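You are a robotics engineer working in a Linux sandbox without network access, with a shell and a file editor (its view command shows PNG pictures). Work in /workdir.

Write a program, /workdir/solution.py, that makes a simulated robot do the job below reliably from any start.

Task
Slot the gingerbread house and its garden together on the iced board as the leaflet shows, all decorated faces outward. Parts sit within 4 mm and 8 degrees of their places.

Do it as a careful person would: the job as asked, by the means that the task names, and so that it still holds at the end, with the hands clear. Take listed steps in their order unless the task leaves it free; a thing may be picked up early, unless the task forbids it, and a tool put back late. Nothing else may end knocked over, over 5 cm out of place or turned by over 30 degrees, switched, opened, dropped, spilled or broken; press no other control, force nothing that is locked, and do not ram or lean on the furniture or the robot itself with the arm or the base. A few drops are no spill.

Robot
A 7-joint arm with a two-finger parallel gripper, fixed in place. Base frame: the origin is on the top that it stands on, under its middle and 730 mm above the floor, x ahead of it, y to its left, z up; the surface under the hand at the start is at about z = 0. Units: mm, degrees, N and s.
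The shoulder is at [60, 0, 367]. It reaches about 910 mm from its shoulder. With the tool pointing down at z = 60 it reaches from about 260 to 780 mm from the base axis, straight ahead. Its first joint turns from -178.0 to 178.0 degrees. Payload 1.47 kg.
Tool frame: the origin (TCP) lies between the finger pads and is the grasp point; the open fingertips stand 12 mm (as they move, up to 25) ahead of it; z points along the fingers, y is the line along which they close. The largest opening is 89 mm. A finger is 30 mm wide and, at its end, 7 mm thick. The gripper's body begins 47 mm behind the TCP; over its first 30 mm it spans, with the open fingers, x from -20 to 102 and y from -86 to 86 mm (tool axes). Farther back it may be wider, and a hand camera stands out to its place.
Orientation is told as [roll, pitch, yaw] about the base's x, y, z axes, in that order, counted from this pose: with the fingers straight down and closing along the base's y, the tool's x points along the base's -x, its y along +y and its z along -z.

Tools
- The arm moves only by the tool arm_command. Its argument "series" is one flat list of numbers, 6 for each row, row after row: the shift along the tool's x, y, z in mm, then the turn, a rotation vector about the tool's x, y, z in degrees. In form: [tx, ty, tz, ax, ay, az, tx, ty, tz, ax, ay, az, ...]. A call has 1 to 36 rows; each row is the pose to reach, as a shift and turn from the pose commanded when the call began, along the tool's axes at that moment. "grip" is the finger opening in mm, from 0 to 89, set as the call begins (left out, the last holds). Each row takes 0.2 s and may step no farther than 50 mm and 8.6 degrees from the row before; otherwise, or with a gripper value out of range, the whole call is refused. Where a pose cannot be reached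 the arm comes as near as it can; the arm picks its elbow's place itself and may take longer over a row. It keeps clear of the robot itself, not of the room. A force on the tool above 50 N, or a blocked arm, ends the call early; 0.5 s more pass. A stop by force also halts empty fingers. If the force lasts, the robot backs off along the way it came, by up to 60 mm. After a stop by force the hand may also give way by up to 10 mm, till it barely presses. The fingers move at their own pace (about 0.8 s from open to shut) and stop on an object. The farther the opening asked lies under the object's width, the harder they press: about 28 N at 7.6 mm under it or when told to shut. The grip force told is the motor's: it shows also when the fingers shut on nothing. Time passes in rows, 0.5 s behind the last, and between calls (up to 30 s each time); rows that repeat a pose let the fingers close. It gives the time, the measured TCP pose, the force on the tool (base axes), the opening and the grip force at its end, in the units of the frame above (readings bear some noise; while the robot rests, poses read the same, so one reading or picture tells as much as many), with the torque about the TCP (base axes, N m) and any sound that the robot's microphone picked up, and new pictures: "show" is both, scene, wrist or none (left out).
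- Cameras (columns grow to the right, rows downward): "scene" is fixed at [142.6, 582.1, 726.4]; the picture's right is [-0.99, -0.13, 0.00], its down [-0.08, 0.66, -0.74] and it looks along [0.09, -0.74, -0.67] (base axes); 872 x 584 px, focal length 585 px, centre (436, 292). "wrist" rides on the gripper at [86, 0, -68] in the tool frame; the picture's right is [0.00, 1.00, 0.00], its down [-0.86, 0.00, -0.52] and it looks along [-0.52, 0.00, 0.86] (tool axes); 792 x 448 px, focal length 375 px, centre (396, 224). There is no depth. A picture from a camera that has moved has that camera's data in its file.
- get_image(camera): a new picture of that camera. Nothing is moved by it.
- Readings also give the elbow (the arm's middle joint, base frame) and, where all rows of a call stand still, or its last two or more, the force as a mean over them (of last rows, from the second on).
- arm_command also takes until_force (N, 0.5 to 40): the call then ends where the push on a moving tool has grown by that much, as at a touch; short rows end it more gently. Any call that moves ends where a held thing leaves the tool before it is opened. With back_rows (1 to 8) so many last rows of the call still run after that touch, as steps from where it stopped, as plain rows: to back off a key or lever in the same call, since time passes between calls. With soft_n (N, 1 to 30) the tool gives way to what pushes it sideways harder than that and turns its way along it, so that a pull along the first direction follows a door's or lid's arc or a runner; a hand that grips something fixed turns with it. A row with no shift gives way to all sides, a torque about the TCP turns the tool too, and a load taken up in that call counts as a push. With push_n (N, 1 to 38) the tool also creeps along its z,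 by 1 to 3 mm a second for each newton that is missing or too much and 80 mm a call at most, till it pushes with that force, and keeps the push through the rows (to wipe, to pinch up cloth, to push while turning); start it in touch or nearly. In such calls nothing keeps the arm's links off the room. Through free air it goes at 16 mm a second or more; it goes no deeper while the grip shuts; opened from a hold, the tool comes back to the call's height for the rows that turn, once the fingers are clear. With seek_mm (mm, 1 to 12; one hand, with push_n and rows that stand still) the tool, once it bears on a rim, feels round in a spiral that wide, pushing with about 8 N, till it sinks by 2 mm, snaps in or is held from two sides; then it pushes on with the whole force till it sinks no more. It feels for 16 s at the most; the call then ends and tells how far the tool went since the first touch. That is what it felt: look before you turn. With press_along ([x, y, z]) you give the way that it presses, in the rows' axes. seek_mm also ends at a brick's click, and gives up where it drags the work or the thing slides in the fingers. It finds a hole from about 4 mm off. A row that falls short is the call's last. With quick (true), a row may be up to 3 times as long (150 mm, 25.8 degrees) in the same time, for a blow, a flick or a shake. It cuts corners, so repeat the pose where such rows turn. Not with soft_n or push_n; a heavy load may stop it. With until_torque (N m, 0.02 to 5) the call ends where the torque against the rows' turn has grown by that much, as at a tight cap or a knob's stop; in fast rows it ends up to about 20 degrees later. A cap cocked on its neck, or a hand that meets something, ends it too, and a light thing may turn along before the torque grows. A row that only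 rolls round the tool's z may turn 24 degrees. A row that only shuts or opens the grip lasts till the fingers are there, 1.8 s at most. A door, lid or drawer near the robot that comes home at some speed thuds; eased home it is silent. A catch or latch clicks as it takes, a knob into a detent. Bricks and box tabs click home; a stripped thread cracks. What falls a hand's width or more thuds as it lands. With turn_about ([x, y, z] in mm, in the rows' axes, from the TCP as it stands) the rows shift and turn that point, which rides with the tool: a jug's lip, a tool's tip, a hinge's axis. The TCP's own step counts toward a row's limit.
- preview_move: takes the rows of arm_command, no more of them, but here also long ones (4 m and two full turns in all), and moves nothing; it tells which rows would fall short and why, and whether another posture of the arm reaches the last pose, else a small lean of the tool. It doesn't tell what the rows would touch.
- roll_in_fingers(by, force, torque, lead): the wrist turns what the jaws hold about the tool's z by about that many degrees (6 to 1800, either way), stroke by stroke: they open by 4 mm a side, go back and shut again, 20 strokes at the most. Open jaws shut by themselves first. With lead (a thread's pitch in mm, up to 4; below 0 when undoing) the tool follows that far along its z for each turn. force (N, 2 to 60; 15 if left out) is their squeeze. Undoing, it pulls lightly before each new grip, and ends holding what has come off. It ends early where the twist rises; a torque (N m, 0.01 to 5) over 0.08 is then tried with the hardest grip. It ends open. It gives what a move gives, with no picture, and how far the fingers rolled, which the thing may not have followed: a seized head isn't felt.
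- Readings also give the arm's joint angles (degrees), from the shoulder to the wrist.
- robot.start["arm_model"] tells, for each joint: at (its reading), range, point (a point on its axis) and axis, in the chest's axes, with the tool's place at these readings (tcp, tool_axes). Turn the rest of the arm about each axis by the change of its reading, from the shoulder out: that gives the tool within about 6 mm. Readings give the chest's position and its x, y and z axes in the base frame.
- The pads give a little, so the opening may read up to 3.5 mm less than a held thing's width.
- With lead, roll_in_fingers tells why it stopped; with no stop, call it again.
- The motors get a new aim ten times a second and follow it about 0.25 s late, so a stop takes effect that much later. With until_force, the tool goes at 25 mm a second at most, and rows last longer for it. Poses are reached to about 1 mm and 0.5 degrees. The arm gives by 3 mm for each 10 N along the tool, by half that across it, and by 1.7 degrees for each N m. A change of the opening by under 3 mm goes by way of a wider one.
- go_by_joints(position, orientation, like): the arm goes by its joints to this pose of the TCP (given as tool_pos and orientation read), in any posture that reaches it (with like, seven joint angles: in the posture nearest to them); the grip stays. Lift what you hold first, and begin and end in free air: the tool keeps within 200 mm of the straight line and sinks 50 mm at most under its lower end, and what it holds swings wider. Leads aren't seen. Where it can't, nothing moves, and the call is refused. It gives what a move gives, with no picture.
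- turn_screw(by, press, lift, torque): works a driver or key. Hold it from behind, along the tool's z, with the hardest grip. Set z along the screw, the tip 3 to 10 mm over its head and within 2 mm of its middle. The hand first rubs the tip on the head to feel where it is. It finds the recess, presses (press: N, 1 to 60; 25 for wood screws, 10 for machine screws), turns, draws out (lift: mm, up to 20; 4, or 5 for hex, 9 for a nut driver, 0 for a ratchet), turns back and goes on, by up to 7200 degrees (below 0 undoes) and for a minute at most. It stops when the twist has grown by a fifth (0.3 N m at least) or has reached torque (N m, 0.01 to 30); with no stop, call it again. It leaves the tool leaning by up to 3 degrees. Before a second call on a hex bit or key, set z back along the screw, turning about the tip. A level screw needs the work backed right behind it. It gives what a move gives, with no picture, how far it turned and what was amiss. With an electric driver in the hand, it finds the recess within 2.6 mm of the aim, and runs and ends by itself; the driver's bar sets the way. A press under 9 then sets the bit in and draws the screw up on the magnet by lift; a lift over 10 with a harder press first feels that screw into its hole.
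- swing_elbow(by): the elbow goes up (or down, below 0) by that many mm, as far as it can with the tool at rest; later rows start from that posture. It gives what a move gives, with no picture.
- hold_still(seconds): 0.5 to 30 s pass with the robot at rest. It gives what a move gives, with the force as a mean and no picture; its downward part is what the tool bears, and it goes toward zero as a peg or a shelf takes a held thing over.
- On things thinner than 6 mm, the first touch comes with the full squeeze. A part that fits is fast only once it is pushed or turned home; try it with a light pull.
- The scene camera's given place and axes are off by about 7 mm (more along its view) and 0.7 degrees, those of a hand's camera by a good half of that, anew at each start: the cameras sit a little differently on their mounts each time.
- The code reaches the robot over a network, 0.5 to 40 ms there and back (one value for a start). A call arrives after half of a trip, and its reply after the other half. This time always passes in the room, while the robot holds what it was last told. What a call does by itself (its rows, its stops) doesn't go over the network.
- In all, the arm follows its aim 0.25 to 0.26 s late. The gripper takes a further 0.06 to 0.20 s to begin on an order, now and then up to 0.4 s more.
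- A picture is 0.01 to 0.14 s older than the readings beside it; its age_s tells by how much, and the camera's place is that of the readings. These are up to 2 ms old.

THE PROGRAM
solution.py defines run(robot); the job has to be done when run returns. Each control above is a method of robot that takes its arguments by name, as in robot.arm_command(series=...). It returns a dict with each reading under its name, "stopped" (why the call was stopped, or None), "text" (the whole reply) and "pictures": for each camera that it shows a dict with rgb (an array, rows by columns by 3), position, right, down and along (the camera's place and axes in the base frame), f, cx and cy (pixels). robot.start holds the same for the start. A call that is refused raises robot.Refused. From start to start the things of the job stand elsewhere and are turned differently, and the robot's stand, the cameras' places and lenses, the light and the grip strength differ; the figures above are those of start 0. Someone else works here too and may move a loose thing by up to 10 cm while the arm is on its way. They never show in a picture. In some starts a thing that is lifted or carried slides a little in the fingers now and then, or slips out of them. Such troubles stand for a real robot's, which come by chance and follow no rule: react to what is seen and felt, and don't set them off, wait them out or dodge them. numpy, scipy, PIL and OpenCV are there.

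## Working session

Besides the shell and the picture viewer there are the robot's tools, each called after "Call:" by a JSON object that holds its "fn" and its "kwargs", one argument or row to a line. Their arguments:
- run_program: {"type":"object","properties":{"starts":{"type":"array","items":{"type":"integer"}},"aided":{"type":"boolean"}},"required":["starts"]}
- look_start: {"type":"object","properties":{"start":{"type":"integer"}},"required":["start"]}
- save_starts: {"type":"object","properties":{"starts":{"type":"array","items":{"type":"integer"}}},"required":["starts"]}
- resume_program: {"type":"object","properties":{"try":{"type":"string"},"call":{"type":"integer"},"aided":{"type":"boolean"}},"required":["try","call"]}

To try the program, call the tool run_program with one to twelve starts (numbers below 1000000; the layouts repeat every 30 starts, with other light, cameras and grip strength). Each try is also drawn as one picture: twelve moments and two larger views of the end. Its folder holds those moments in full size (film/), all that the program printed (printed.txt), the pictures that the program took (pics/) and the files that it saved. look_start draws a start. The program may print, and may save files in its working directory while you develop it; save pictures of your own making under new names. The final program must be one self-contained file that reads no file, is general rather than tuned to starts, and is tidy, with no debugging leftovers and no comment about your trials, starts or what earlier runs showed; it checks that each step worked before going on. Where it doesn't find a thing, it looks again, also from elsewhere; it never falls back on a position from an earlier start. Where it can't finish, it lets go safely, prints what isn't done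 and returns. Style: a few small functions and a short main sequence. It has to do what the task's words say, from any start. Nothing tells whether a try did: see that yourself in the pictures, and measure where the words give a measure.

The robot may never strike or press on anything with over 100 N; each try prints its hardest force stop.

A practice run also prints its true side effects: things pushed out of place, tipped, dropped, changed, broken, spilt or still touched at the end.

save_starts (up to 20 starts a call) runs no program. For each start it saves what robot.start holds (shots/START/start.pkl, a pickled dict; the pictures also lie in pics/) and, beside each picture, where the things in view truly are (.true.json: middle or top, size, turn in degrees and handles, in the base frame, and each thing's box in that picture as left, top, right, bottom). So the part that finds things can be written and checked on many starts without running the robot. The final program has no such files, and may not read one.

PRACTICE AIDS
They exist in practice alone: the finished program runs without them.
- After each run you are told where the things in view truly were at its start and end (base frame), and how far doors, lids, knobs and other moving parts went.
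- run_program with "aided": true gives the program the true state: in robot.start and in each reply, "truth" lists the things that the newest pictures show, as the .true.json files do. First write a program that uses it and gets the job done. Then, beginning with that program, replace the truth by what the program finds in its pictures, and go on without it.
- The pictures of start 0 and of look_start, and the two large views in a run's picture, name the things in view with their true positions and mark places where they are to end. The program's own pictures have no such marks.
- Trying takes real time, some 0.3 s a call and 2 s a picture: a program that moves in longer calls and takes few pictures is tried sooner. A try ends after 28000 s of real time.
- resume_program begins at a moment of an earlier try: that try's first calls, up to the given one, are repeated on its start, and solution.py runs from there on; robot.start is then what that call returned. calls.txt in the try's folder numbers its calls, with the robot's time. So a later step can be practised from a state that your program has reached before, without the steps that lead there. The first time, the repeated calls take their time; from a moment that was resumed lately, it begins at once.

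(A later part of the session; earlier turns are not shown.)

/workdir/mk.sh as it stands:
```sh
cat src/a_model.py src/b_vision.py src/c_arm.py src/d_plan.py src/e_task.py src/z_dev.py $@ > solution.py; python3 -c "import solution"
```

```bash
cd /workdir && cat src/e_task.py src/z_dev.py
```

```text
# ---------------------------------------------------------------- the job

OFFSETS = np.mgrid[-6:6.1:0.3, -3:3.1:0.3].reshape(2, -1).T    # along and across a slot


def odds_around(offset):
    """How likely a slot that is expected at that offset is to be at each of the OFFSETS."""
    return (1 + norm((OFFSETS - offset) / [3, 2.2], axis=1) ** 2) ** -3


def overview(stand, yaw=180):
    """A pose from which the wrist camera takes in a whole stand."""
    offset = stand.place[:2, 3] - SHOULDER[:2]
    lean = np.clip((norm(offset) - 400) / 12, 0, 25) if yaw == 180 else 10
    radius = norm(offset) + (38 - 9 * lean) * (yaw == 180)
    return from_polar(heading(offset), np.clip(radius, 225, 640), 540, lean, 0, yaw)


class Builder:
    def __init__(self, robot):
        self.arm = Arm(robot)
        self.stands, self.parts = make_kit()
        self.board = self.stands[0]
        self.eyes = Eyes(self.stands, self.parts)
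        self.held, self.hold = None, None    # the part in the fingers and its pose in the tool frame
        self.way_back = None                 # the stand and the plan by which to put it back

    def survey(self):
        """Finds the board and the racks, and calibrates the wrist camera on them."""
        arm, views = self.arm, []
        arm.travel(from_polar(to_polar(arm.at)[0], RING, 647), 400)
        for azimuth in np.array([-66, -22, 22, 66]) * (1 if arm.at[1, 3] < 0 else -1):
            arm.swing_to([azimuth, 248, 647, 33, 0, 180])
            views.append(arm.look())
        for stand in self.stands:
            self.eyes.search(views, stand)
        arm.grip(THICKNESS + SLACK)
        for stand in sorted(self.stands, key=lambda s: norm(s.place[:2, 3] - arm.at[:2, 3])):
            for yaw in (90, 180, 270) if stand is self.board else (180,):
                arm.travel(overview(stand, yaw))
                views.append(arm.look())
        self.eyes.fit(views, self.stands, (14, 7, 3, 2.5), calibrate=True)
        log("survey", to_twist(self.eyes.mount), [self.eyes.agreement(views[4:], s) for s in self.stands])

    def look(self):
        """A picture in which a held part does not count as scenery."""
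        view = self.arm.look()
        if self.held:
            view.hidden.append((self.held.solid, self.arm.at @ self.hold, -np.inf))
        return view

    def find_again(self, stand, height=CRUISE):
        """Finds a stand near its last place, from up to three sides."""
        views, before = [], stand.place
        for yaw in (180, 90, 270):
            self.arm.travel(raised(overview(stand, yaw), height), height)
            views.append(self.look())
            self.eyes.search(views, stand)
            self.eyes.fit(views, [stand], (3, 2.5))
            log("  find again", stand.name, self.eyes.agreement(views, stand), to_twist(inv(before) @ stand.place)[[0, 1, 5]])
            if self.eyes.agreement(views, stand) > 0.62:
                return
            stand.place = before
        raise Trouble(f"the {stand.name} is not to be found")

    def hover(self, stand, tool, height=CRUISE, step=BRISK):
        """Takes the tool to a pose on a stand, and gives the picture by which it has corrected the stand's place.

        Before it goes down, it looks whether the stand is still there.
        """
        arm = self.arm
        for share in (0.5, 0.35, 0.35):
            target, there = stand.place @ tool, True
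            if apart(arm.at, target) > 20:
                if not arm.travel(raised(target, height), height, step):
                    raise Trouble(f"the arm did not get over the {stand.name}")
                view = self.look()
                log("  high", stand.name, self.eyes.covers(view, stand), self.eyes.agreement([view], stand, within=4))
                there = not self.eyes.covers(view, stand) or self.eyes.agreement([view], stand, within=4) > 0.25
            if there:
                if not arm.follow([target], step):
                    raise Trouble(f"the arm did not get down to the {stand.name}")
                view = self.look()
                if not self.eyes.covers(view, stand) or self.eyes.correct(view, stand, share):
                    return view
            self.find_again(stand, height)
        raise Trouble(f"the {stand.name} is not seen from above")

    def stage(self, stand):
        """Waits between that stand and the board, in a posture from which both are easy to reach."""
        azimuth = np.mean([heading(s.place[:2, 3] - SHOULDER[:2]) for s in (stand, self.board)])
        self.arm.travel(from_polar(azimuth, RING, CRUISE + WRIST))

    def can_follow(self, plan, source, stand):
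        """Whether the arm reaches all of a plan with a little to spare, also after a roof has drooped."""
        arm, spare = self.arm, pose(-3)
        for droop in (0, -15) if plan.hooked else (0,):
            way_in = [spare @ stand.place @ plan.seat @ p @ inv(drooped(inv(plan.grasp), droop)) for p in plan.way_in]
            if not arm.reaches(way_in + [way_in[-1] @ pose(z=-50)] * plan.hooked, plan.height):
                return False
        return arm.reaches([spare @ source @ p @ plan.grasp for p in (pose(z=100), pose(), *plan.way_out)])

    def choose(self, thing, source, stand, plans):
        """The best of the plans by which the arm can move a part or a stand from source; or None."""
        others = [p for p in self.parts if p is not thing]
        for plan in ranked(plans, source, stand, others)[:40]:
            if (thing is stand or swings_clear(thing, plan, source, stand)) and self.can_follow(plan, source, stand):
                log(thing.name, "plan 0 lean", to_polar(plan.grasp)[3:5])
                return plan
        return None

    def pick(self, part, plan):
        arm, stand = self.arm, part.stand
        arm.grip(plan.opening)
        self.hover(stand, part.seat @ pose(z=100) @ plan.grasp)
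        source = stand.place @ part.seat
        log("  there", part, source)
        target = source @ plan.grasp
        arm.follow([shifted(target, [0, 0, 70])])
        if not arm.follow([target], 5, until_force=3.5):
            raise Trouble(f"the fingers met something above the {part.name}")
        if norm(arm.at - target) > 1.8:
            arm.follow([target])
        if not arm.pinch(THICKNESS, plan.force):
            raise Trouble(f"the fingers get no hold of the {part.name}")
        log("  grasp", to_twist(inv(target) @ arm.at), arm.reply["grip_force"])
        in_plane = to_twist(inv(arm.at) @ target) * [1, 0, 1, 0, 1, 0]
        self.held, self.hold = part, from_twist(in_plane) @ inv(plan.grasp)
        self.way_back = stand, undoing(plan, part.seat)
        part.stand = None
        if plan.hooked:
            shifts = np.arange(-3.5, 3.5, 0.1) * np.sign(plan.grasp[0, 3])
            self.hold = self.eyes.roof_hold(arm.look(), arm.at, [self.hold @ pose(shift) for shift in shifts])
            log("  shift", part, arm.at @ self.hold)
        arm.follow([source @ p @ inv(self.hold) for p in plan.way_out], 5)

    def feel_in(self, tools, across):
        """Slides the held part home along these poses of the tool, or comes back to the first.

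        The pinch is too light to force a chamfer, so where the part catches, it backs off and tries again
        at the likeliest offset, along the two axes given, that is left.
        """
        arm, tools = self.arm, spaced(tools, 0.7)
        first = deepest = caught = 0
        odds = odds_around([0, 0])
        while caught < 25:
            offset = OFFSETS[odds.argmax()]
            path = [shifted(tool, across @ offset) for tool in tools]
            arm.follow([path[first]], 5, until_force=3)
            arm.follow(path[first + 1:], until_force=2)
            reached = arm.nearest(path)
            tried = (apply(arm.at, [0, 0, 60]) - apply(tools[reached], [0, 0, 60])) @ across
            log("  feel", tried, reached, len(path))
            if reached >= len(path) - 5:
                return True
            if reached > deepest + 5:
                deepest, odds, caught = reached, odds_around(offset), 0
            odds *= 1 - 0.55 * np.exp(-norm(OFFSETS - tried, axis=1) ** 2)
            first, caught = max(reached - 5, 0), caught + 1
            arm.follow([path[first]])
        arm.follow(path[first::-1])
        return False

    def hook(self, tools):
        """Gets a roof's far hole over its tab. A roof that rests on top of the tab prises at the fingers."""
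        arm = self.arm
        arm.follow(tools[:1], 5, until_force=3)
        free = arm.squeeze(3)
        caught = arm.follow(tools[1:], 1.2, until_force=3) and arm.squeeze(3) < free + 0.8
        log("  hook", caught, free, arm.reply["grip_force"])
        return caught

    def try_seat(self, stand, plan, along):
        """One go at seating the held part, so far along its slot, begun with a look from above."""
        arm, part, seat = self.arm, self.held, plan.seat @ pose(along)
        view = self.hover(stand, seat @ plan.way_in[0] @ inv(self.hold), plan.height, plan.step)
        log("  held", part, arm.at @ self.hold, arm.reply["grip_force"])
        if arm.squeeze() < 1:
            self.held, part.stand = None, self.way_back[0]
            raise Trouble(f"the {part.name} slipped out of the fingers")
        if plan.hooked:
            self.hold = self.eyes.roof_hold(view, arm.at, [drooped(self.hold, a) for a in np.arange(25, -25, -0.1)])
            log("  droop", part, arm.at @ self.hold, to_twist(self.hold @ plan.grasp)[4])
        # A roof is aimed a little high: its far corner meets the ridge, which guides it down to its place.
        place, hold = stand.place @ seat, drooped(self.hold, 2.2 * plan.hooked)
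        tools = [place @ p @ inv(hold) for p in plan.way_in]
        if plan.hooked:
            seated = self.hook(tools[1:4]) and self.feel_in(tools[4:], place[:3, [2, 0]])
        else:
            seated = self.feel_in(tools[1:], place[:3, :2])
        if not seated:
            way = spaced(tools, 4)
            arm.follow(way[arm.nearest(way)::-1])
        return seated

    def insert(self, stand, plan):
        arm, part = self.arm, self.held
        alongs = (0, 1.6, -1.6, 0, 3, -3) if plan.hooked else (0, 0, 4, -4)
        if not any(self.try_seat(stand, plan, along) for along in alongs):
            raise Trouble(f"the {part.name} does not go in")
        arm.grip(THICKNESS + SLACK - 2)
        part.stand, part.seat, self.held = stand, plan.seat, None
        if plan.hooked:
            arm.follow([arm.aim @ pose(z=-56)], 5, until_force=4)
        arm.rise(40, 10)
        arm.rise(60)
        self.confirm(part)

    def confirm(self, part):
        """Checks that a part is seen where it was put, if need be from elsewhere too."""
        for yaw in (None, 180, 90, 270):
            if yaw:
                self.arm.travel(overview(part.stand, yaw))
            view = self.look()
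            log("  placed", part, part.stand.place @ part.seat, self.eyes.shows(view, part))
            if self.eyes.shows(view, part):
                return
        part.stand = None
        raise Failure(f"the {part.name} is not seen where it was put")

    def nudge(self, stand, x, distance):
        """Slides a stand away from the arm, by about that distance at that x."""
        arm = self.arm
        self.stage(stand)
        plan = self.choose(stand, stand.place, stand, nudge_plans(stand, x, distance))
        if not plan or stand.slid + plan.seat[1, 3] > 45:
            raise Trouble(f"the {stand.name} is too near the arm, and cannot be slid back")
        arm.grip(plan.opening)
        self.hover(stand, pose(z=100) @ plan.grasp)
        along_finger = [pose(0, -0.18 * z, z) for z in (13, 0)]
        if self.feel_in([stand.place @ p @ plan.grasp for p in along_finger], stand.place[:3, :2]):
            grasp = inv(stand.place) @ arm.aim
            arm.follow([stand.place @ plan.seat @ pose(y=2) @ grasp], 2, until_force=20)
            log("  pushed", distance, arm.reply["contact_force"], arm.reply["grip_width"], arm.reply["grip_force"])
            stand.place, stand.slid = arm.at @ inv(grasp) @ pose(y=-2), stand.slid + plan.seat[1, 3]
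            arm.follow([stand.place @ p @ grasp for p in along_finger[::-1]], 2)
        arm.rise(80)
        self.find_again(stand)

    def make_room(self, parts):
        """Slides the board back till the hand fits between the arm's plinth and these parts' places."""
        for _ in range(6):
            lack, x = max((crowding(part, self.board.place @ part.goal), part.goal[0, 3]) for part in parts)
            log("room", lack, x)
            if lack <= 0:
                return
            self.nudge(self.board, x, lack + 4)
        raise Trouble("the board stays too near the arm")

    def roof_plan(self, roof):
        """A plan for a roof, which is first stood the other way round in its rack where the arm needs that."""
        rack = roof.stand
        seats = [roof.seat] + [pose(0, y, 6, yaw=yaw) for y in (19.5, roof.seat[1, 3]) for yaw in (180, 0)]
        self.stage(rack)
        for end in (1, -1):    # the end toward the board first: nothing unknown stands there
            for seat in seats:
                plan = self.choose(roof, rack.place @ seat, self.board, roof_plans(roof, end * round(seat[0, 0])))
                if plan and seat is roof.seat:
                    return plan
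                detour = plan and self.choose(roof, rack.place @ roof.seat, rack, upright_plans(roof, [seat], 12))
                if detour:
                    self.pick(roof, detour)
                    self.insert(rack, detour)
                    return plan
        raise Trouble(f"the arm does not reach the {roof.name} and its place")

    def upright_plan(self, part):
        """A plan for any other part, whose rack is first slid back where the arm needs that."""
        rack, seats = part.stand, [part.goal] + [part.goal @ HALF_TURN] * part.two_faced
        for _ in range(4):
            self.stage(rack)
            source = rack.place @ part.seat
            plan = self.choose(part, source, self.board, upright_plans(part, seats, part.travel))
            if plan:
                return plan
            self.nudge(rack, part.seat[0, 3], max(crowding(part, source), 8) + 4)
        raise Trouble(f"the arm does not reach the {part.name} and its place")

    def fit_in(self, part):
        plan = self.roof_plan(part) if part.outline is ROOF else self.upright_plan(part)
        self.pick(part, plan)
        self.insert(self.board, plan)

    def let_go(self):
        """Frees the hand: a held part goes back into its rack, or failing that is set down where it touches."""
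        arm = self.arm
        if self.held:
            with suppress(Trouble):
                return self.insert(*self.way_back)
        part, self.held = self.held, None
        if part:
            arm.follow([shifted(arm.aim, [0, 0, FINGERTIP + 25 - arm.aim[2, 3]])], 2, until_force=2.5)
        arm.grip(max(THICKNESS + SLACK, min(arm.reply["grip_width"], 89)))
        arm.rise(80, 10)
        if part:
            raise Failure(f"the {part.name} has had to be set down")

    def persist(self, step, *arguments):
        """Does a step; where it goes wrong, frees the hand and does it again."""
        for _ in range(2):
            try:
                return step(*arguments)
            except Trouble as trouble:
                print(f"Trying again: {trouble}")
                self.let_go()
        return step(*arguments)


def run(robot):
    builder = Builder(robot)
    house, garden, front = builder.parts[:8], builder.parts[8:], builder.parts[12:]
    try:
        builder.survey()
        for part in house:
            builder.persist(builder.fit_in, part)
        builder.persist(builder.make_room, front)
        for part in garden:
            builder.persist(builder.fit_in, part)
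        builder.find_again(builder.board)
    except Failure as failure:
        print(f"Not finished: {failure}.")
        with suppress(Failure):
            builder.let_go()
    for part in builder.parts:
        if part.stand is not builder.board:
            print(f"Not done: the {part.name}")


import pickle
_LOG=[]; _LOOKS=[]; _B=[]; _STATES=[]; _TRUTH=[None]
RESUME=None
def _fmt(a):
    if isinstance(a,(float,np.floating)): return '%.2f'%a
    if isinstance(a,(list,tuple,np.ndarray)): return '['+' '.join(_fmt(b) for b in a)+']'
    return str(a)
def _versus(part,at):
    c=apply(at,[0,0,part.height/2]); T=[t for t in _TRUTH[0] or [] if t['name']!='iced board' and abs(max(t['size'])-max(part.height,np.ptp(part.outline[:,0])))<12]
    if not T: return '-'
    t=min(T,key=lambda t:norm(t['centre']-c))
    if norm(t['centre']-c)>60: return '-'
    return 'true'+_fmt(np.round((t['centre']-c)@at[:3,:3],1)).replace('0 ',' ').replace('0]',']')+' yaw %.0f tilt %s'%((t['yaw']-heading(at[:,0])+90)%180-90,t['tilt'])
def log(*a):
    a=list(a); b=_B[0]
    if len(a)>2 and isinstance(a[1],Part):
        a[1:3]=[_versus(a[1],a[2])]
    if a[0]=='    pinch':
        if 'pinch' in _LOG[-1]: _LOG[-1]+=' %.1f/%.1f'%tuple(a[1:]); return
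        a=['  pinch %.1f/%.1f'%tuple(a[1:])]
    _LOG.append('%6.1f c%d #%d '%(b.arm.reply['clock'],b.arm.robot.calls,len(_LOOKS))+' '.join(map(_fmt,a)))
class _Robot:
    def __init__(self,robot): self.r=robot; self.start=robot.start; self.Refused=robot.Refused; self.calls=RESUME['calls'] if RESUME else 0
    def __getattr__(self,name):
        def f(**k):
            self.calls+=1
            try: r=getattr(self.r,name)(**k)
            except self.Refused as e:
                self.calls-=1; log('  REFUSED',name,str(e)[:150]); raise
            t=r.get('text','')
            if name=='preview_move':
                if 'short' in t: log('  PREVIEW',len(k['series'])//6,t[t.find('(row'):][:75])
                return r
            if r.get('pictures') and r.get('truth'): _TRUTH[0]=r['truth']
            if 'heard' in t: log('  HEARD',t[t.index('heard'):][:60].replace('\n',' '))
            if 'reach' in t or 'short' in t: log('  SHORT',name,r['joint angles'],t[max(t.find('reach'),t.find('short'))-60:][:160].replace('\n',' '))
            elif r.get('stopped') and 'changed by' not in r['stopped']: log('  STOP',r['stopped'][:80],r['contact_force'])
            return r
        return f
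_init=Builder.__init__
def _i(self,robot): _init(self,robot); _B.append(self)
Builder.__init__=_i
def _state(b):
    return dict(places=[s.place for s in b.stands],parts=[(b.stands.index(p.stand) if p.stand else None,p.seat) for p in b.parts],load=b.hold if b.held else None,mount=b.eyes.mount,wood=b.eyes.wood,calls=b.arm.robot.calls)
_look=Arm.look
def _l(self,*a,**k):
    v=_look(self,*a,**k); b=_B[0]
    _LOOKS.append(dict(_state(b),at=self.at,grip=self.reply['grip_width'],q=self.reply['joint angles'],pic={c:{k:x for k,x in p.items() if k!='rgb'} for c,p in self.reply['pictures'].items()},truth=self.reply.get('truth')))
    return v
Arm.look=_l
_survey=Builder.survey
def _s(b):
    if not RESUME: return _survey(b)
    for s,p in zip(b.stands,RESUME['places']): s.place=np.array(p)
    for p,(k,seat) in zip(b.parts,RESUME['parts']): p.stand=b.stands[k]; p.seat=np.array(seat)
    b.eyes.mount=np.array(RESUME['mount']); b.eyes.wood=RESUME['wood']; log('resumed')
Builder.survey=_s
_fit_in=Builder.fit_in
STOP_AT=99
def _f(b,part):
    k=b.parts.index(part)
    if RESUME and k<RESUME['next']: return
    _STATES.append(dict(_state(b),next=k))
    if k>=STOP_AT: raise SystemExit
    return _fit_in(b,part)
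Builder.fit_in=_f
_swing=Arm.swing_to
def _sw(self,form):
    r=_swing(self,form); b=_B[0]
    if b.held and b.way_back[1].step<BRISK:
        h=b.eyes.roof_hold(self.look(),self.at,[drooped(b.hold,a) for a in np.arange(25,-25,-0.1)])
        log('  leg',np.round(form).astype(int).tolist(),to_twist(h@inv(b.hold))[4],self.reply['grip_force'])
    return r
Arm.swing_to=_sw
_run=run
def run(robot):
    import time; t0=time.process_time()
    try: _run(_Robot(robot))
    except SystemExit: pass
    finally:
        open('log.txt','w').write('\n'.join(_LOG)+'\n'); pickle.dump(_LOOKS,open('looks.pkl','wb')); pickle.dump(_STATES,open('states.pkl','wb'))
        print('cpu %.0f'%(time.process_time()-t0),'clock',_B[0].arm.reply['clock'],'last:',_LOG[-1][:150] if _LOG else '')
```

Call:
{"fn": "run_program", "kwargs": {
  "starts": [0,1,2],
  "aided": true
}}

```text
start 0: the program ran to its end; ended at 190 s after 671 calls; force stops 0; side effects: none; picture: runs/039_start0/film.png
truly, at the start (base frame, mm): iced board middle [292.0, -118.0, 10.0], turned -94.0 degrees; ridge biscuit middle [357.0, -483.0, 36.0], turned -110.0 degrees; door gable middle [327.0, 212.0, 63.0], turned -86.0 degrees; window gable middle [366.0, 214.0, 63.0], turned -86.0 degrees; chimney biscuit middle [192.0, -513.0, 36.0], turned -110.0 degrees; gingerbread man middle [296.0, -371.0, 44.0], turned -110.0 degrees; snowman biscuit middle [267.0, -450.0, 45.0], turned -110.0 degrees; wall biscuit middle [171.0, 201.0, 43.0], turned -86.0 degrees; roof biscuit middle [249.0, 206.0, 56.0], turned -86.0 degrees; forked tree biscuit middle [237.0, -530.0, 47.0], turned -110.0 degrees; pointed tree biscuit middle [341.0, -387.0, 51.0], turned -110.0 degrees; fence biscuit middle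 [251.0, -354.0, 30.0], turned -110.0 degrees; wall biscuit middle [210.0, 204.0, 43.0], turned -86.0 degrees; roof biscuit middle [288.0, 209.0, 56.0], turned -86.0 degrees; forked tree biscuit middle [282.0, -547.0, 47.0], turned -110.0 degrees; pointed tree biscuit middle [312.0, -467.0, 51.0], turned -110.0 degrees
truly, at the end (base frame, mm): iced board middle [292.0, -118.0, 10.0], turned -94.0 degrees; ridge biscuit middle [357.0, -483.0, 36.0], turned -110.0 degrees; door gable middle [327.0, 212.0, 63.0], turned -86.0 degrees; window gable middle [366.0, 214.0, 63.0], turned -86.0 degrees; chimney biscuit middle [192.0, -513.0, 36.0], turned -110.0 degrees; gingerbread man middle [296.0, -371.0, 44.0], turned -110.0 degrees; snowman biscuit middle [267.0, -450.0, 45.0], turned -110.0 degrees; wall biscuit middle [171.0, 201.0, 43.0], turned -86.0 degrees; roof biscuit middle [249.0, 206.0, 56.0], turned -86.0 degrees; forked tree biscuit middle [237.0, -530.0, 47.0], turned -110.0 degrees; pointed tree biscuit middle [341.0, -387.0, 51.0], turned -110.0 degrees; fence biscuit middle [251.0, -354.0, 30.0], turned -110.0 degrees; wall biscuit middle [210.0, 204.0, 43.0], turned -86.0 degrees; roof biscuit middle [288.0, 209.0, 56.0], turned -86.0 degrees; forked tree biscuit middle [282.0, -547.0, 47.0], turned -110.0 degrees; pointed tree biscuit middle [312.0, -467.0, 51.0], turned -110.0 degrees
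 0 ri14 R ro0 R fe34 ma-44 | moved [0, 0, 0]
 3 ri15 R ro0 R [b+26 24+] fe-24 ma-15 sn40 | moved [14, 0, 0]
 6 ri19 R ro-10 R [b+34 34+] fe-14 fe19 | moved [19, 0, 0]
 9 wa24 wa14 ri19 R ro14 R | moved [0, 0, 0]
12 ri19 R ro-10 R [b+20 24+] fe-19 fe14 | moved [11, 0, 0]
15 ri19 R ro0 R [s-53 -25+] fe19 fe39 sn49 | moved [0, 0, 34]
18 ga19 ri15 R ro0 R [b-21 -25+] fe-19 fe-19 ma-34 sn20 | moved [12, 0, 0]
21 ri19 R ro0 R [b-34 -25+] fe-39 ma-44 | moved [19, 0, 0]
24 ri19 R R [b+15 24+] fe-14 fe19 | moved [8, 0, 0]
27 ga-19 ri15 R ro0 R [b+17 24+] fe-14 fe-19 ma-25 sn25 | moved [10, 0, 0]
cpu 18 clock 189.6 last:  189.6 c671 #0 snowman plan 0 lean [-25.00 0.00]

start 1: the program ran to its end; ended at 208 s after 804 calls; force stops 0; side effects: none; picture: runs/039_start1/film.png
truly, at the start (base frame, mm): iced board middle [278.0, 28.0, 10.0], turned -88.0 degrees; ridge biscuit middle [276.0, -286.0, 36.0], turned -87.0 degrees; door gable middle [291.0, 312.0, 63.0], turned -92.0 degrees; chimney biscuit middle [137.0, -380.0, 36.0], turned -87.0 degrees; gingerbread man middle [175.0, -207.0, 44.0], turned -87.0 degrees; snowman biscuit middle [180.0, -292.0, 45.0], turned -87.0 degrees; wall biscuit middle [135.0, 317.0, 43.0], turned -92.0 degrees; roof biscuit middle [213.0, 314.0, 56.0], turned -92.0 degrees; forked tree biscuit middle [185.0, -377.0, 47.0], turned -87.0 degrees; pointed tree biscuit middle [223.0, -204.0, 51.0], turned -87.0 degrees; fence biscuit middle [127.0, -210.0, 30.0], turned -87.0 degrees; wall biscuit middle [174.0, 316.0, 43.0], turned -92.0 degrees; roof biscuit middle [252.0, 313.0, 56.0], turned -92.0 degrees; forked tree biscuit middle [233.0, -374.0, 47.0], turned -87.0 degrees; pointed tree biscuit middle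 [228.0, -289.0, 51.0], turned -87.0 degrees; fence biscuit middle [132.0, -295.0, 30.0], turned -87.0 degrees
truly, at the end (base frame, mm): iced board middle [278.0, 28.0, 10.0], turned -88.0 degrees; ridge biscuit middle [276.0, -286.0, 36.0], turned -87.0 degrees; door gable middle [291.0, 312.0, 63.0], turned -92.0 degrees; window gable middle [330.0, 310.0, 63.0], turned -92.0 degrees; chimney biscuit middle [137.0, -380.0, 36.0], turned -87.0 degrees; gingerbread man middle [175.0, -207.0, 44.0], turned -87.0 degrees; snowman biscuit middle [180.0, -292.0, 45.0], turned -87.0 degrees; wall biscuit middle [135.0, 317.0, 43.0], turned -92.0 degrees; roof biscuit middle [213.0, 314.0, 56.0], turned -92.0 degrees; forked tree biscuit middle [185.0, -377.0, 47.0], turned -87.0 degrees; pointed tree biscuit middle [223.0, -204.0, 51.0], turned -87.0 degrees; fence biscuit middle [127.0, -210.0, 30.0], turned -87.0 degrees; wall biscuit middle [174.0, 316.0, 43.0], turned -92.0 degrees; roof biscuit middle [252.0, 313.0, 56.0], turned -92.0 degrees; forked tree biscuit middle [233.0, -374.0, 47.0], turned -87.0 degrees; pointed tree biscuit middle [228.0, -289.0, 51.0], turned -87.0 degrees
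 1 ga-19 ri15 R ro0 R [b-15 -25+] [b+5 24+] fe-14 sn35 | moved [12, 0, 0]
 4 ri19 R ro-10 R [b+37 34+] [b-7 -25+] fe-14 fe19 | moved [27, 0, 0]
 7 ri19 R ro0 R [b+43 24+] [s-50 24+] fe24 fe19 ma-39 | moved [24, 0, 31]
10 wa-19 ga14 ri15 R ro0 R [b-35 -25+] fe-24 fe-19 ma-34 sn20 | moved [20, 0, 0]
13 ga24 ga19 ri19 ro0 R R fe-35 [s-30 24+] fe24 | moved [0, 0, 30]
16 ri15 R ro-10 R fe20 sn34 | moved [0, 0, 0]
19 ri19 R ro-10 R fe-34 ma-34 | moved [0, 0, 0]
22 ri15 R ro-10 R [b-25 -25+] [b+14 24+] fe30 [s-12 25-] [s-12 25-] [s-12 24+] sn49 | moved [22, 0, 22]
25 ga24 ri15 R ro0 R [b-38 -25+] [b+13 24+] fe-19 ma-15 sn30 | moved [29, 0, 0]
28 ri15 ro-10 R(outer) R(outer) fe-14 fe-19 ma-34 sn20 | moved [0, 0, 0]
cpu 20 clock 206.6 last:  206.6 c804 #0 snowman plan 0 lean [-20.00 0.00]

start 2: the program ran to its end; ended at 207 s after 620 calls; force stops 0; side effects: none; picture: runs/039_start2/film.png
truly, at the start (base frame, mm): iced board middle [282.0, 51.0, 10.0], turned -87.0 degrees; ridge biscuit middle [417.0, -303.0, 36.0], turned -79.0 degrees; door gable middle [296.0, 334.0, 63.0], turned -87.0 degrees; window gable middle [334.0, 336.0, 63.0], turned -87.0 degrees; chimney biscuit middle [291.0, -413.0, 36.0], turned -79.0 degrees; gingerbread man middle [307.0, -237.0, 44.0], turned -79.0 degrees; snowman biscuit middle [323.0, -320.0, 45.0], turned -79.0 degrees; wall biscuit middle [140.0, 326.0, 43.0], turned -87.0 degrees; roof biscuit middle [218.0, 330.0, 56.0], turned -87.0 degrees; forked tree biscuit middle [339.0, -404.0, 47.0], turned -79.0 degrees; pointed tree biscuit middle [354.0, -228.0, 51.0], turned -79.0 degrees; fence biscuit middle [260.0, -246.0, 30.0], turned -79.0 degrees; wall biscuit middle [179.0, 328.0, 43.0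], turned -87.0 degrees; roof biscuit middle [257.0, 332.0, 56.0], turned -87.0 degrees; forked tree biscuit middle [386.0, -395.0, 47.0], turned -79.0 degrees; pointed tree biscuit middle [370.0, -312.0, 51.0], turned -79.0 degrees
truly, at the end (base frame, mm): iced board middle [282.0, 51.0, 10.0], turned -87.0 degrees; ridge biscuit middle [417.0, -303.0, 36.0], turned -79.0 degrees; door gable middle [296.0, 334.0, 63.0], turned -87.0 degrees; window gable middle [334.0, 336.0, 63.0], turned -87.0 degrees; chimney biscuit middle [291.0, -413.0, 36.0], turned -79.0 degrees; gingerbread man middle [307.0, -237.0, 44.0], turned -79.0 degrees; snowman biscuit middle [323.0, -320.0, 45.0], turned -79.0 degrees; wall biscuit middle [140.0, 326.0, 43.0], turned -87.0 degrees; roof biscuit middle [218.0, 330.0, 56.0], turned -87.0 degrees; forked tree biscuit middle [339.0, -404.0, 47.0], turned -79.0 degrees; pointed tree biscuit middle [354.0, -228.0, 51.0], turned -79.0 degrees; fence biscuit middle [260.0, -246.0, 30.0], turned -79.0 degrees; wall biscuit middle [179.0, 328.0, 43.0], turned -87.0 degrees; roof biscuit middle [257.0, 332.0, 56.0], turned -87.0 degrees; forked tree biscuit middle [386.0, -395.0, 47.0], turned -79.0 degrees; pointed tree biscuit middle [370.0, -312.0, 51.0], turned -79.0 degrees
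 2 ri15 R ro0 R [b-13 -25+] fe-24 ma-34 sn39 | moved [7, 0, 0]
 5 ga-14 ri15 R ro0 R [b+42 24+] fe-19 ma-15 sn35 | moved [24, 0, 0]
 8 ri19 R ro0 R [b+23 24+] fe34 fe19 ma-15 | moved [13, 0, 0]
11 ga29 ri15 R ro-5 R [b-32 -25+] fe25 sn40 | moved [18, 0, 0]
14 ri19 R ro-10 R [b+50 24+] [b-7 -25+] fe-24 fe19 | moved [34, 0, 0]
17 ri19 R ro-5 R fe14 | moved [0, 0, 0]
20 ri19 R ro-10 R [b+24 24+] [b-10 -25+] fe-19 | moved [22, 0, 0]
23 ga14 ri15 R ro0 R [b-7 -25+] fe-24 fe-19 ma-44 sn20 | moved [4, 0, 0]
26 wa-24 ri-19 R ro0 R | moved [0, 0, 0]
29 ri19 R ro0 R fe24 [s-12 24+] [s-12 24+] | moved [0, 0, 15]
cpu 17 clock 201.9 last:  201.9 c620 #0 snowman plan 0 lean [-10.00 0.00]
```

```bash
cd /workdir && cat src/a_model.py src/b_vision.py
```

```text
"""Slots the gingerbread house and its garden together on the iced board.

Lengths are in mm and angles in degrees. A pose is a 4 x 4 matrix.
"""
from contextlib import suppress
from dataclasses import dataclass, replace

import cv2
import numpy as np
from scipy.optimize import least_squares
from scipy.spatial.transform import Rotation

inv = np.linalg.inv
norm = np.linalg.norm


# ---------------------------------------------------------------- geometry

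def pose(x=0.0, y=0.0, z=0.0, roll=0.0, pitch=0.0, yaw=0.0):
    m = np.eye(4)
    m[:3, :3] = Rotation.from_euler("xyz", [roll, pitch, yaw], degrees=True).as_matrix()
    m[:3, 3] = x, y, z
    return m


def apply(m, points):
    return np.asarray(points, float) @ m[:3, :3].T + m[:3, 3]


def to_twist(m):
    """Shift and rotation vector of a pose."""
    return np.r_[m[:3, 3], Rotation.from_matrix(m[:3, :3]).as_rotvec(degrees=True)]


def from_twist(twist):
    m = np.eye(4)
    m[:3, :3] = Rotation.from_rotvec(twist[3:], degrees=True).as_matrix()
    m[:3, 3] = twist[:3]
    return m


def apart(a, b):
    """How far apart two poses are, with a degree counted as a millimetre."""
    return norm(to_twist(inv(a) @ b))


def shifted(m, shift):
    """The pose moved along the base axes."""
    return pose(*shift) @ m


def heading(vector):
    return np.degrees(np.arctan2(vector[1], vector[0]))


# ---------------------------------------------------------------- the kit

GREY, WOOD, BISCUIT, UNKNOWN = range(4)
THICKNESS = 8.0


def mirrored(*half):
    return np.array(list(half) + [(-x, z) for x, z in reversed(half)], float)


def tab(half_width):
    return (half_width - 1.5, 0), (half_width, 1.5), (half_width, 11)


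def notches(depth):
    return (39, 0), (40.5, 1.5), (40.5, depth), (49.5, depth), (49.5, 1.5), (51, 0)


# A biscuit's frame: x across it, z up from its lowest point, the decorated face toward -y.
WALL = mirrored(*tab(30), (65, 11), (65, 71), (51, 71), (49.5, 69.5), (49.5, 41), (40.5, 41),
                (40.5, 69.5), (39, 71))
GABLE = mirrored(*notches(30), (65, 0), (65, 55), (43, 77), (50, 84.5), (50, 88), (38.5, 99.5),
                 (35, 99.5), (28, 92), (6, 114), (4.5, 112.5), (4.5, 102))
RIDGE = mirrored(*notches(12), (75, 0), (75, 60), (6, 60), (4.5, 58.5), (4.5, 52))
ROOF = mirrored((75, 0), (75, 100))
CHIMNEY = mirrored((4.5, 24), (4.5, 12.5), (17, 0), (18, 0), (18, 51), (21, 51), (21, 60))
FORKED = mirrored(*tab(15), (28, 11), (28, 15), (16, 39.5), (22.5, 39.5), (22.5, 41), (12, 64),
                  (17, 64), (17, 66), (11.5, 78), (9, 79), (6, 79), (4.5, 77.5), (4.5, 45.5))
POINTED = mirrored((4.5, 36), (4.5, 1.5), (6, 0), (28, 0), (28, 4), (16, 28.5), (22.5, 28.5),
                   (22.5, 30), (12, 53), (16.5, 53), (16.5, 55), (2, 90))
FENCE = mirrored(*tab(20), (30, 11), (30, 37), (23, 46), (15.3, 37), (7.6, 46), (0.1, 37))
MAN = mirrored(*tab(12), (15, 12), (16.5, 17), (15, 23), (12, 27), (12, 31), (10, 31), (10, 42),
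               (20, 44), (25, 47), (25.5, 51), (23, 55), (17, 56.5), (7, 56), (10, 59),
               (11.5, 65), (10, 71), (6, 75), (2, 76))
SNOWMAN = mirrored(*tab(12), (14, 11), (18, 17), (20, 24), (18, 33), (14, 39), (9, 43), (12, 48),
                   (13, 54), (11, 60), (10, 62), (14.5, 62), (14.5, 66), (9.5, 66), (9.5, 78))


class Solid:
    """An outline in the x-z plane, thickened along y, with points sampled along its edges."""

    def __init__(self, kind, outline, thickness=THICKNESS, place=np.eye(4)):
        self.kind = kind
        faces = [np.insert(outline, 1, side * thickness / 2, axis=1) for side in (-1, 1)]
        self.faces = apply(place, faces)
        starts = np.vstack([*self.faces, self.faces[0]])
        spans = np.vstack([*np.roll(self.faces, -1, axis=1), self.faces[1]]) - starts
        counts = (norm(spans, axis=1) / 2.5).astype(int)
        shares = np.concatenate([(np.arange(n) + 0.5) / n for n in counts if n])
        spans = np.repeat(spans, counts, axis=0)
        self.points = np.repeat(starts, counts, axis=0) + spans * shares[:, None]
        self.tangents = spans / norm(spans, axis=1, keepdims=True)


def slab(half_x, half_y, bottom, top, radius):
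    """A flat grey block with rounded corners."""
    turns = np.radians([quarter + a for quarter in (0, 90, 180, 270) for a in (0, 30, 60, 90)])
    centres = np.repeat([(1, 1), (-1, 1), (-1, -1), (1, -1)], 4, axis=0) * [half_x - radius, half_y - radius]
    outline = centres + radius * np.c_[np.cos(turns), np.sin(turns)]
    return Solid(GREY, outline, top - bottom, pose(z=(top + bottom) / 2, roll=90))


@dataclass(eq=False)
class Stand:
    """The board or a rack."""
    name: str
    slabs: list
    top: float
    handle: tuple       # it can be slid by a fingertip in a slot at this (x, y), or at (-x, y)
    slots: tuple = ()   # those that help to find it, as (x, y, yaw, length)
    place: np.ndarray = None
    slid: float = 0.0   # how far the arm has slid its middle


@dataclass(eq=False)
class Part:
    name: str
    outline: np.ndarray
    stand: Stand        # what it stands on, None while it is held
    seat: np.ndarray    # its pose on that stand
    goal: np.ndarray    # its pose on the board
    depth: float        # how far the fingertips reach down over it
    travel: float       # how far it slides from the first touch to its place
    two_faced: bool = False

    def __post_init__(self):
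        self.solid = Solid(BISCUIT, self.outline)
        self.height = self.outline[:, 1].max()


def make_kit():
    """The stands, and the parts in the leaflet's order."""
    slots = [(side * x, y, yaw, length) for side in (-1, 1) for x, y, yaw, length in
             ((45, 30, 90, 61), (122, 30, 0, 31), (115, -82.4, 0, 41), (42, -82.4, 0, 25))]
    board = Stand("board", [slab(165, 117.5, 0, 3.2, 3), slab(157.6, 110.2, 3, 17.7, 10)], 19, (122, 30), slots)
    large = Stand("large rack", [slab(87.3, 112.3, 0, 17.9, 6)], 18, (45, 97.5))
    small = Stand("small rack", [slab(124.2, 89.9, 0, 17.9, 6)], 18, (55, 72))
    roof = pose(80, 0, 64.7, roll=-45, yaw=90)
    parts = [
        Part("left wall", WALL, large, pose(0, -97.5, 7), pose(-45, 30, 8, yaw=-90), 18, 11),
        Part("right wall", WALL, large, pose(0, -58.5, 7), pose(45, 30, 8, yaw=90), 18, 11),
        Part("window gable", GABLE, large, pose(0, 97.5, 6), pose(0, 75, 19, yaw=180), 32, 60),
        Part("door gable", GABLE, large, pose(0, 58.5, 6), pose(0, -15, 19), 32, 60),
        Part("ridge", RIDGE, small, pose(0, 72, 6), pose(0, 30, 107, yaw=90), 20, 24, True),
        Part("right roof", ROOF, large, pose(0, 19.5, 6), pose(y=30) @ roof, 20, 13),
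        Part("left roof", ROOF, large, pose(0, -19.5, 6), pose(y=30, yaw=180) @ roof, 20, 13),
        Part("chimney", CHIMNEY, small, pose(85, -72, 6), pose(0, 30, 135), 16, 32, True),
        Part("left forked tree", FORKED, small, pose(85, 24, 7), pose(-122, 30, 8), 25, 11, True),
        Part("right forked tree", FORKED, small, pose(85, -24, 7), pose(122, 30, 8), 25, 11, True),
        Part("left pointed tree", POINTED, small, pose(-85, 24, 6), pose(-122, 30, 19, yaw=90), 20, 68, True),
        Part("right pointed tree", POINTED, small, pose(0, 24, 6), pose(122, 30, 19, yaw=90), 20, 68, True),
        Part("left fence", FENCE, small, pose(-85, -72, 7), pose(-115, -82.4, 8), 16, 11, True),
        Part("right fence", FENCE, small, pose(0, -72, 7), pose(115, -82.4, 8), 16, 11, True),
        Part("gingerbread man", MAN, small, pose(-85, -24, 6), pose(-42, -82.4, 8), 22, 11),
        Part("snowman", SNOWMAN, small, pose(0, -24, 6), pose(42, -82.4, 8), 22, 11),
    ]
    return [board, large, small], parts


# ---------------------------------------------------------------- seeing

def finger(side, opening):
    outline = np.array([(-2, 28), (10, 28), (11, 18), (18, 17), (22, -12), (45, -30), (-2, -30)])
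    return Solid(UNKNOWN, (outline + [opening / 2, 0]) * [side, 1], 36, pose(yaw=90))


def drooped(hold, angle):
    """A part's pose in the tool frame after it has turned between the fingertips."""
    return pose(z=23, pitch=-angle) @ pose(z=-23) @ hold


def sample(image, pixels, outside=np.nan, how=cv2.INTER_LINEAR):
    """The image at a two-dimensional array of pixels."""
    return cv2.remap(image, pixels.astype(np.float32), None, how, borderValue=outside)


class View:
    """A picture, reduced to its warmth: low on icing and racks, higher on wood, highest on biscuit."""
    FINE = 3

    def __init__(self, picture, hidden=()):
        self.rgb = np.asarray(picture["rgb"], np.float32)
        red, green, blue = np.log(self.rgb + 6).transpose(2, 0, 1)
        self.warmth = red - blue + 3 * np.maximum(green - red - 0.15, 0)
        self.brightness = green
        self.camera = np.eye(4)
        self.camera[:3] = np.transpose([picture[k] for k in ("right", "down", "along", "position")])
        self.focal, self.centre = picture["f"], np.array([picture["cx"], picture["cy"]]) - 0.5
        self.hidden = list(hidden)

    def project(self, points, place, mount):
        seen = apply(inv(self.camera @ mount) @ place, points)
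        return self.centre + self.focal * seen[..., :2] / np.maximum(seen[..., 2:], 5)

    def render(self, solids, mount):
        """The class that each pixel would show, on a finer grid; solids are (solid, place, floor)."""
        image = np.full(np.array(self.warmth.shape) * self.FINE, WOOD, np.uint8)
        for solid, place, floor in sorted([*solids, *self.hidden], key=lambda s: s[0].kind):
            faces = np.maximum(apply(place, solid.faces), [-np.inf, -np.inf, floor])
            near, far = np.round(self.project(faces, np.eye(4), mount) * self.FINE * 8).astype(np.int32)
            sides = np.stack([near, far, np.roll(far, 1, 0), np.roll(near, 1, 0)], axis=1)
            for polygon in (near, far, *sides):
                cv2.fillPoly(image, [polygon], solid.kind, shift=3)
        return image

    def classes(self, image, pixels):
        return sample(image, pixels * self.FINE, UNKNOWN, cv2.INTER_NEAREST)

    def match(self, solids, place, image, mount, reach):
        """Finds the silhouette of the solids within so many pixels of where it is expected.

        Gives the points (in the frame of place), the normals and the pixels where they were found,
        and how many were looked for.
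        """
        points, tangents, kinds = [], [], []
        for solid, at, floor in solids:
            clear = apply(at, solid.points)[:, 2] > floor + 2
            points.append(apply(inv(place) @ at, solid.points[clear]))
            tangents.append(solid.tangents[clear] @ (inv(place) @ at)[:3, :3].T)
            kinds.append(np.full(clear.sum(), solid.kind))
        points, tangents, kinds = map(np.concatenate, (points, tangents, kinds))
        pixels = self.project(points, place, mount)
        normals = (self.project(points + tangents, place, mount) - pixels) @ [[0, 1], [-1, 0]]
        normals /= norm(normals, axis=1, keepdims=True) + 1e-9
        steps = np.array([-3, -0.5, 0.5, 3])[:, None]
        a, b, c, d = self.classes(image, pixels[:, None] + normals[:, None] * steps).T.astype(int)
        edge = (a == b) & (c == d) & (b != c) & (np.maximum(b, c) < UNKNOWN) & ((b == kinds) | (c == kinds))
        points, pixels, normals = points[edge], pixels[edge], (normals * np.sign(c - b)[:, None])[edge]
        if not edge.any():
            return points, normals, pixels, 0
        steps = np.arange(-reach - 1.5, reach + 1.6, 0.5)
        profile = sample(self.warmth, pixels[:, None] + normals[:, None] * steps[:, None])
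        rise = np.nan_to_num(profile[:, 6:] - profile[:, :-6]) * (1 - 0.4 * (steps[3:-3] / reach) ** 2)
        pixels = pixels + normals * steps[3 + rise.argmax(axis=1), None]
        offset = self.halfway(pixels, normals)
        found = (rise.max(axis=1) > 0.2) & (abs(offset) < 1.5)
        return points[found], normals[found], (pixels + normals * offset[:, None])[found], len(found)

    def halfway(self, pixels, normals):
        """How far along each normal the colour is halfway between that of the two sides."""
        steps = np.linspace(-3, 3, 13)
        colours = sample(self.rgb, pixels[:, None] + normals[:, None] * steps[:, None], [np.nan] * 3)
        first, last = colours[:, :2].mean(axis=1), colours[:, -2:].mean(axis=1)
        shares = np.einsum("nkc,nc->nk", colours[:, 2:-2] - first[:, None], last - first)
        shares /= ((last - first) ** 2).sum(axis=1, keepdims=True) + 1
        return (0.5 - np.clip(shares, 0, 1)).sum(axis=1) * 0.5


def solids_on(stand, parts):
    """What a stand and its parts add to a picture, as View.render takes it."""
    return ([(solid, stand.place, -np.inf) for solid in stand.slabs]
            + [(p.solid, stand.place @ p.seat, stand.top) for p in parts if p.stand is stand])


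def probes(stand, parts):
    """Points on and around a stand, by what they should show and by their height."""
    rim = stand.slabs[-1].points[::12, :2]
    inward = np.sign(rim) * (abs(rim) > abs(rim).max(axis=0) - 8)
    found = {("raised", stand.top): [rim - 7 * inward, rim * 0.6], ("table", 5): [rim + 16 * inward]}
    for x, y, yaw, length in stand.slots:
        along = np.outer(np.arange(4 - length / 2, length / 2, 6), [1, 0, 0])
        found.setdefault(("slot", stand.top), []).append(apply(pose(x, y, yaw=yaw), along)[:, :2])
    for part in (p for p in parts if p.stand is stand):
        points = apply(part.seat, part.solid.points[::2] * [0.7, 0, 1])
        for level in (40, 70, 100, 130):
            found.setdefault(("biscuit", level), []).append(points[abs(points[:, 2] - level) < 6, :2])
    return {key: np.vstack(points) for key, points in found.items()}


class Eyes:
    """Finds the stands in wrist pictures, and learns how that camera sits on its mount."""
    CELL = 5.0
    GRID = np.mgrid[-150:850:CELL, -900:900:CELL].transpose(1, 2, 0)

    def __init__(self, stands, parts):
        self.stands, self.parts = stands, parts
        self.mount = np.eye(4)
        self.wood = None

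    def scenery(self):
        return [s for stand in self.stands if stand.place is not None for s in solids_on(stand, self.parts)]

    def from_above(self, view, image, height):
        """An image that goes with the view, laid out on the grid at that height."""
        pixels = view.project(np.insert(self.GRID, 2, height, axis=2), np.eye(4), self.mount)
        return np.where(view.classes(view.render([], self.mount), pixels) == UNKNOWN, np.nan, sample(image, pixels))

    def evidence(self, views, kind, height):
        """A map of the table: above 0 where the views show that kind of thing, below where they don't."""
        maps = []
        for view in views:
            grey, biscuit = view.warmth < self.wood - 0.27, view.warmth > self.wood + 0.3
            dark = cv2.morphologyEx(view.brightness, cv2.MORPH_BLACKHAT, np.ones((25, 25))) > 0.3
            image = {"raised": 2.0 * (grey | biscuit) - 1, "table": 1 - 2.0 * grey - biscuit,
                     "slot": 2.0 * dark - 1, "biscuit": 2.0 * biscuit - 1}[kind]
            maps.append(self.from_above(view, image.astype(np.float32), height))
        return np.nansum(maps, axis=0) / np.maximum(np.isfinite(maps).sum(axis=0), 1)

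    def candidates(self, views, stand):
        """The three places that suit the stand best, with their scores; near its last place, if it has one."""
        points = probes(stand, self.parts)
        maps = {key: np.pad(self.evidence(views, *key), 50).astype(np.float32) for key in points}
        rows, columns = self.GRID.shape[:2]
        yaws, allowed = np.arange(0, 360, 4), True
        if stand.place is not None:
            yaws = heading(stand.place[:, 0]) + np.arange(-60, 61, 4)
            allowed = norm(self.GRID - stand.place[:2, 3], axis=2) < 170
        ranked = []
        for yaw in yaws:
            score = np.where(allowed, np.zeros((rows, columns)), -np.inf)
            for key, group in points.items():
                cells = np.round(group @ pose(yaw=yaw)[:2, :2].T / self.CELL).astype(int) + 50
                count = sum(len(others) for (kind, _), others in points.items() if kind == key[0])
                score += sum(maps[key][i:i + rows, j:j + columns] for i, j in cells) / count
            ranked.append((score.max(), pose(*self.GRID.reshape(-1, 2)[score.argmax()], yaw=yaw)))
        best = []
        for score, place in sorted(ranked, key=lambda entry: -entry[0]):
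            if all(apart(other, place) > 20 for _, other in best):
                best.append((score, place))
        return best[:3]

    def search(self, views, stand):
        """Puts the stand where the views show it best."""
        if self.wood is None:
            self.wood = np.nanmedian([self.from_above(v, v.warmth, 0)[50:130] for v in views])
        results = []
        for score, stand.place in self.candidates(views, stand):
            self.fit(views, [stand], (12, 6))
            results.append((score + 3 * self.agreement(views, stand, within=3), stand.place))
        stand.place = max(results, key=lambda entry: entry[0])[1]

    def fit(self, views, stands, reaches, calibrate=False):
        """Lays the stands' silhouettes onto the views, searching ever closer around them."""
        def unpack(x):
            places = [s.place @ pose(*step[:2], yaw=step[2]) for s, step in zip(stands, x.reshape(-1, 3))]
            return places, self.mount @ from_twist(x[-6:]) if calibrate else self.mount

        def misses(x):
            places, mount = unpack(x)
            return np.concatenate([((view.project(points, places[i], mount) - found) * normals).sum(axis=1)
                                   for view, i, (points, normals, found, _) in matches]
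                                  + [0.1 * x, to_twist(mount) * np.repeat([0.1, 1.0], 3)])

        for reach in reaches:
            images = [view.render(self.scenery(), self.mount) for view in views]
            matches = [(view, i, view.match(solids_on(stand, self.parts), stand.place, image, self.mount, reach))
                       for view, image in zip(views, images) for i, stand in enumerate(stands)]
            result = least_squares(misses, np.zeros(3 * len(stands) + 6 * calibrate), loss="cauchy",
                                   f_scale=reach / 5, max_nfev=15)
            places, self.mount = unpack(result.x)
            for stand, place in zip(stands, places):
                stand.place = place

    def agreement(self, views, stand, solids=None, within=1.5):
        """The share of a stand's silhouette, or of that of some solids on it, that the views show."""
        hits = sought = 0
        for view in views:
            points, normals, found, count = view.match(solids or solids_on(stand, self.parts), stand.place,
                                                       view.render(self.scenery(), self.mount), self.mount, 4)
            hits += (norm(view.project(points, stand.place, self.mount) - found, axis=1) < within).sum()
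            sought += count
        return hits / max(sought, 20)

    def covers(self, view, stand):
        """Whether enough of the stand's place is in the view to judge by."""
        return (view.render(solids_on(stand, []), self.mount) == GREY).mean() > 0.04

    def correct(self, view, stand, share):
        """Corrects the stand's place, provided that the view then shows that share of its silhouette."""
        before = stand.place
        self.fit([view], [stand], (6, 3, 2.5))
        log("  sight", stand.name, self.agreement([view], stand), to_twist(inv(before) @ stand.place)[[0, 1, 5]])
        if self.agreement([view], stand) > share:
            return True
        stand.place = before
        return False

    def shows(self, view, part):
        """Whether the view shows a part where it is thought to stand."""
        stand = part.stand
        return self.agreement([view], stand, [(part.solid, stand.place @ part.seat, stand.top)], 2.5) > 0.3

    def roof_hold(self, view, tool, holds):
        """Picks a held roof's pose in the tool frame by where its top edge ends in the view.

        From one of the poses to the next, that end moves outward by about 0.1 mm.
        """
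        corner = [(76 * np.sign(inv(holds[0])[0, 3]), y, 100) for y in (-2, -1, 0, 1, 2)]
        pixels = view.project([apply(hold, corner) for hold in holds], tool, self.mount)
        colours = np.log(sample(view.rgb, pixels, [np.nan] * 3) + 20).mean(axis=1)
        steps = np.nan_to_num(norm(colours[10:] - colours[:-10], axis=1))
        if steps.max() < 0.2:
            return holds[len(holds) // 2]
        first = np.argmax(steps >= 0.2)
        return holds[first + steps[first:first + 15].argmax() + 5]
```

```bash
cd /workdir && sh mk.sh && rm -rf src_040 && cp -r src src_040
```

```text
(no output)
```

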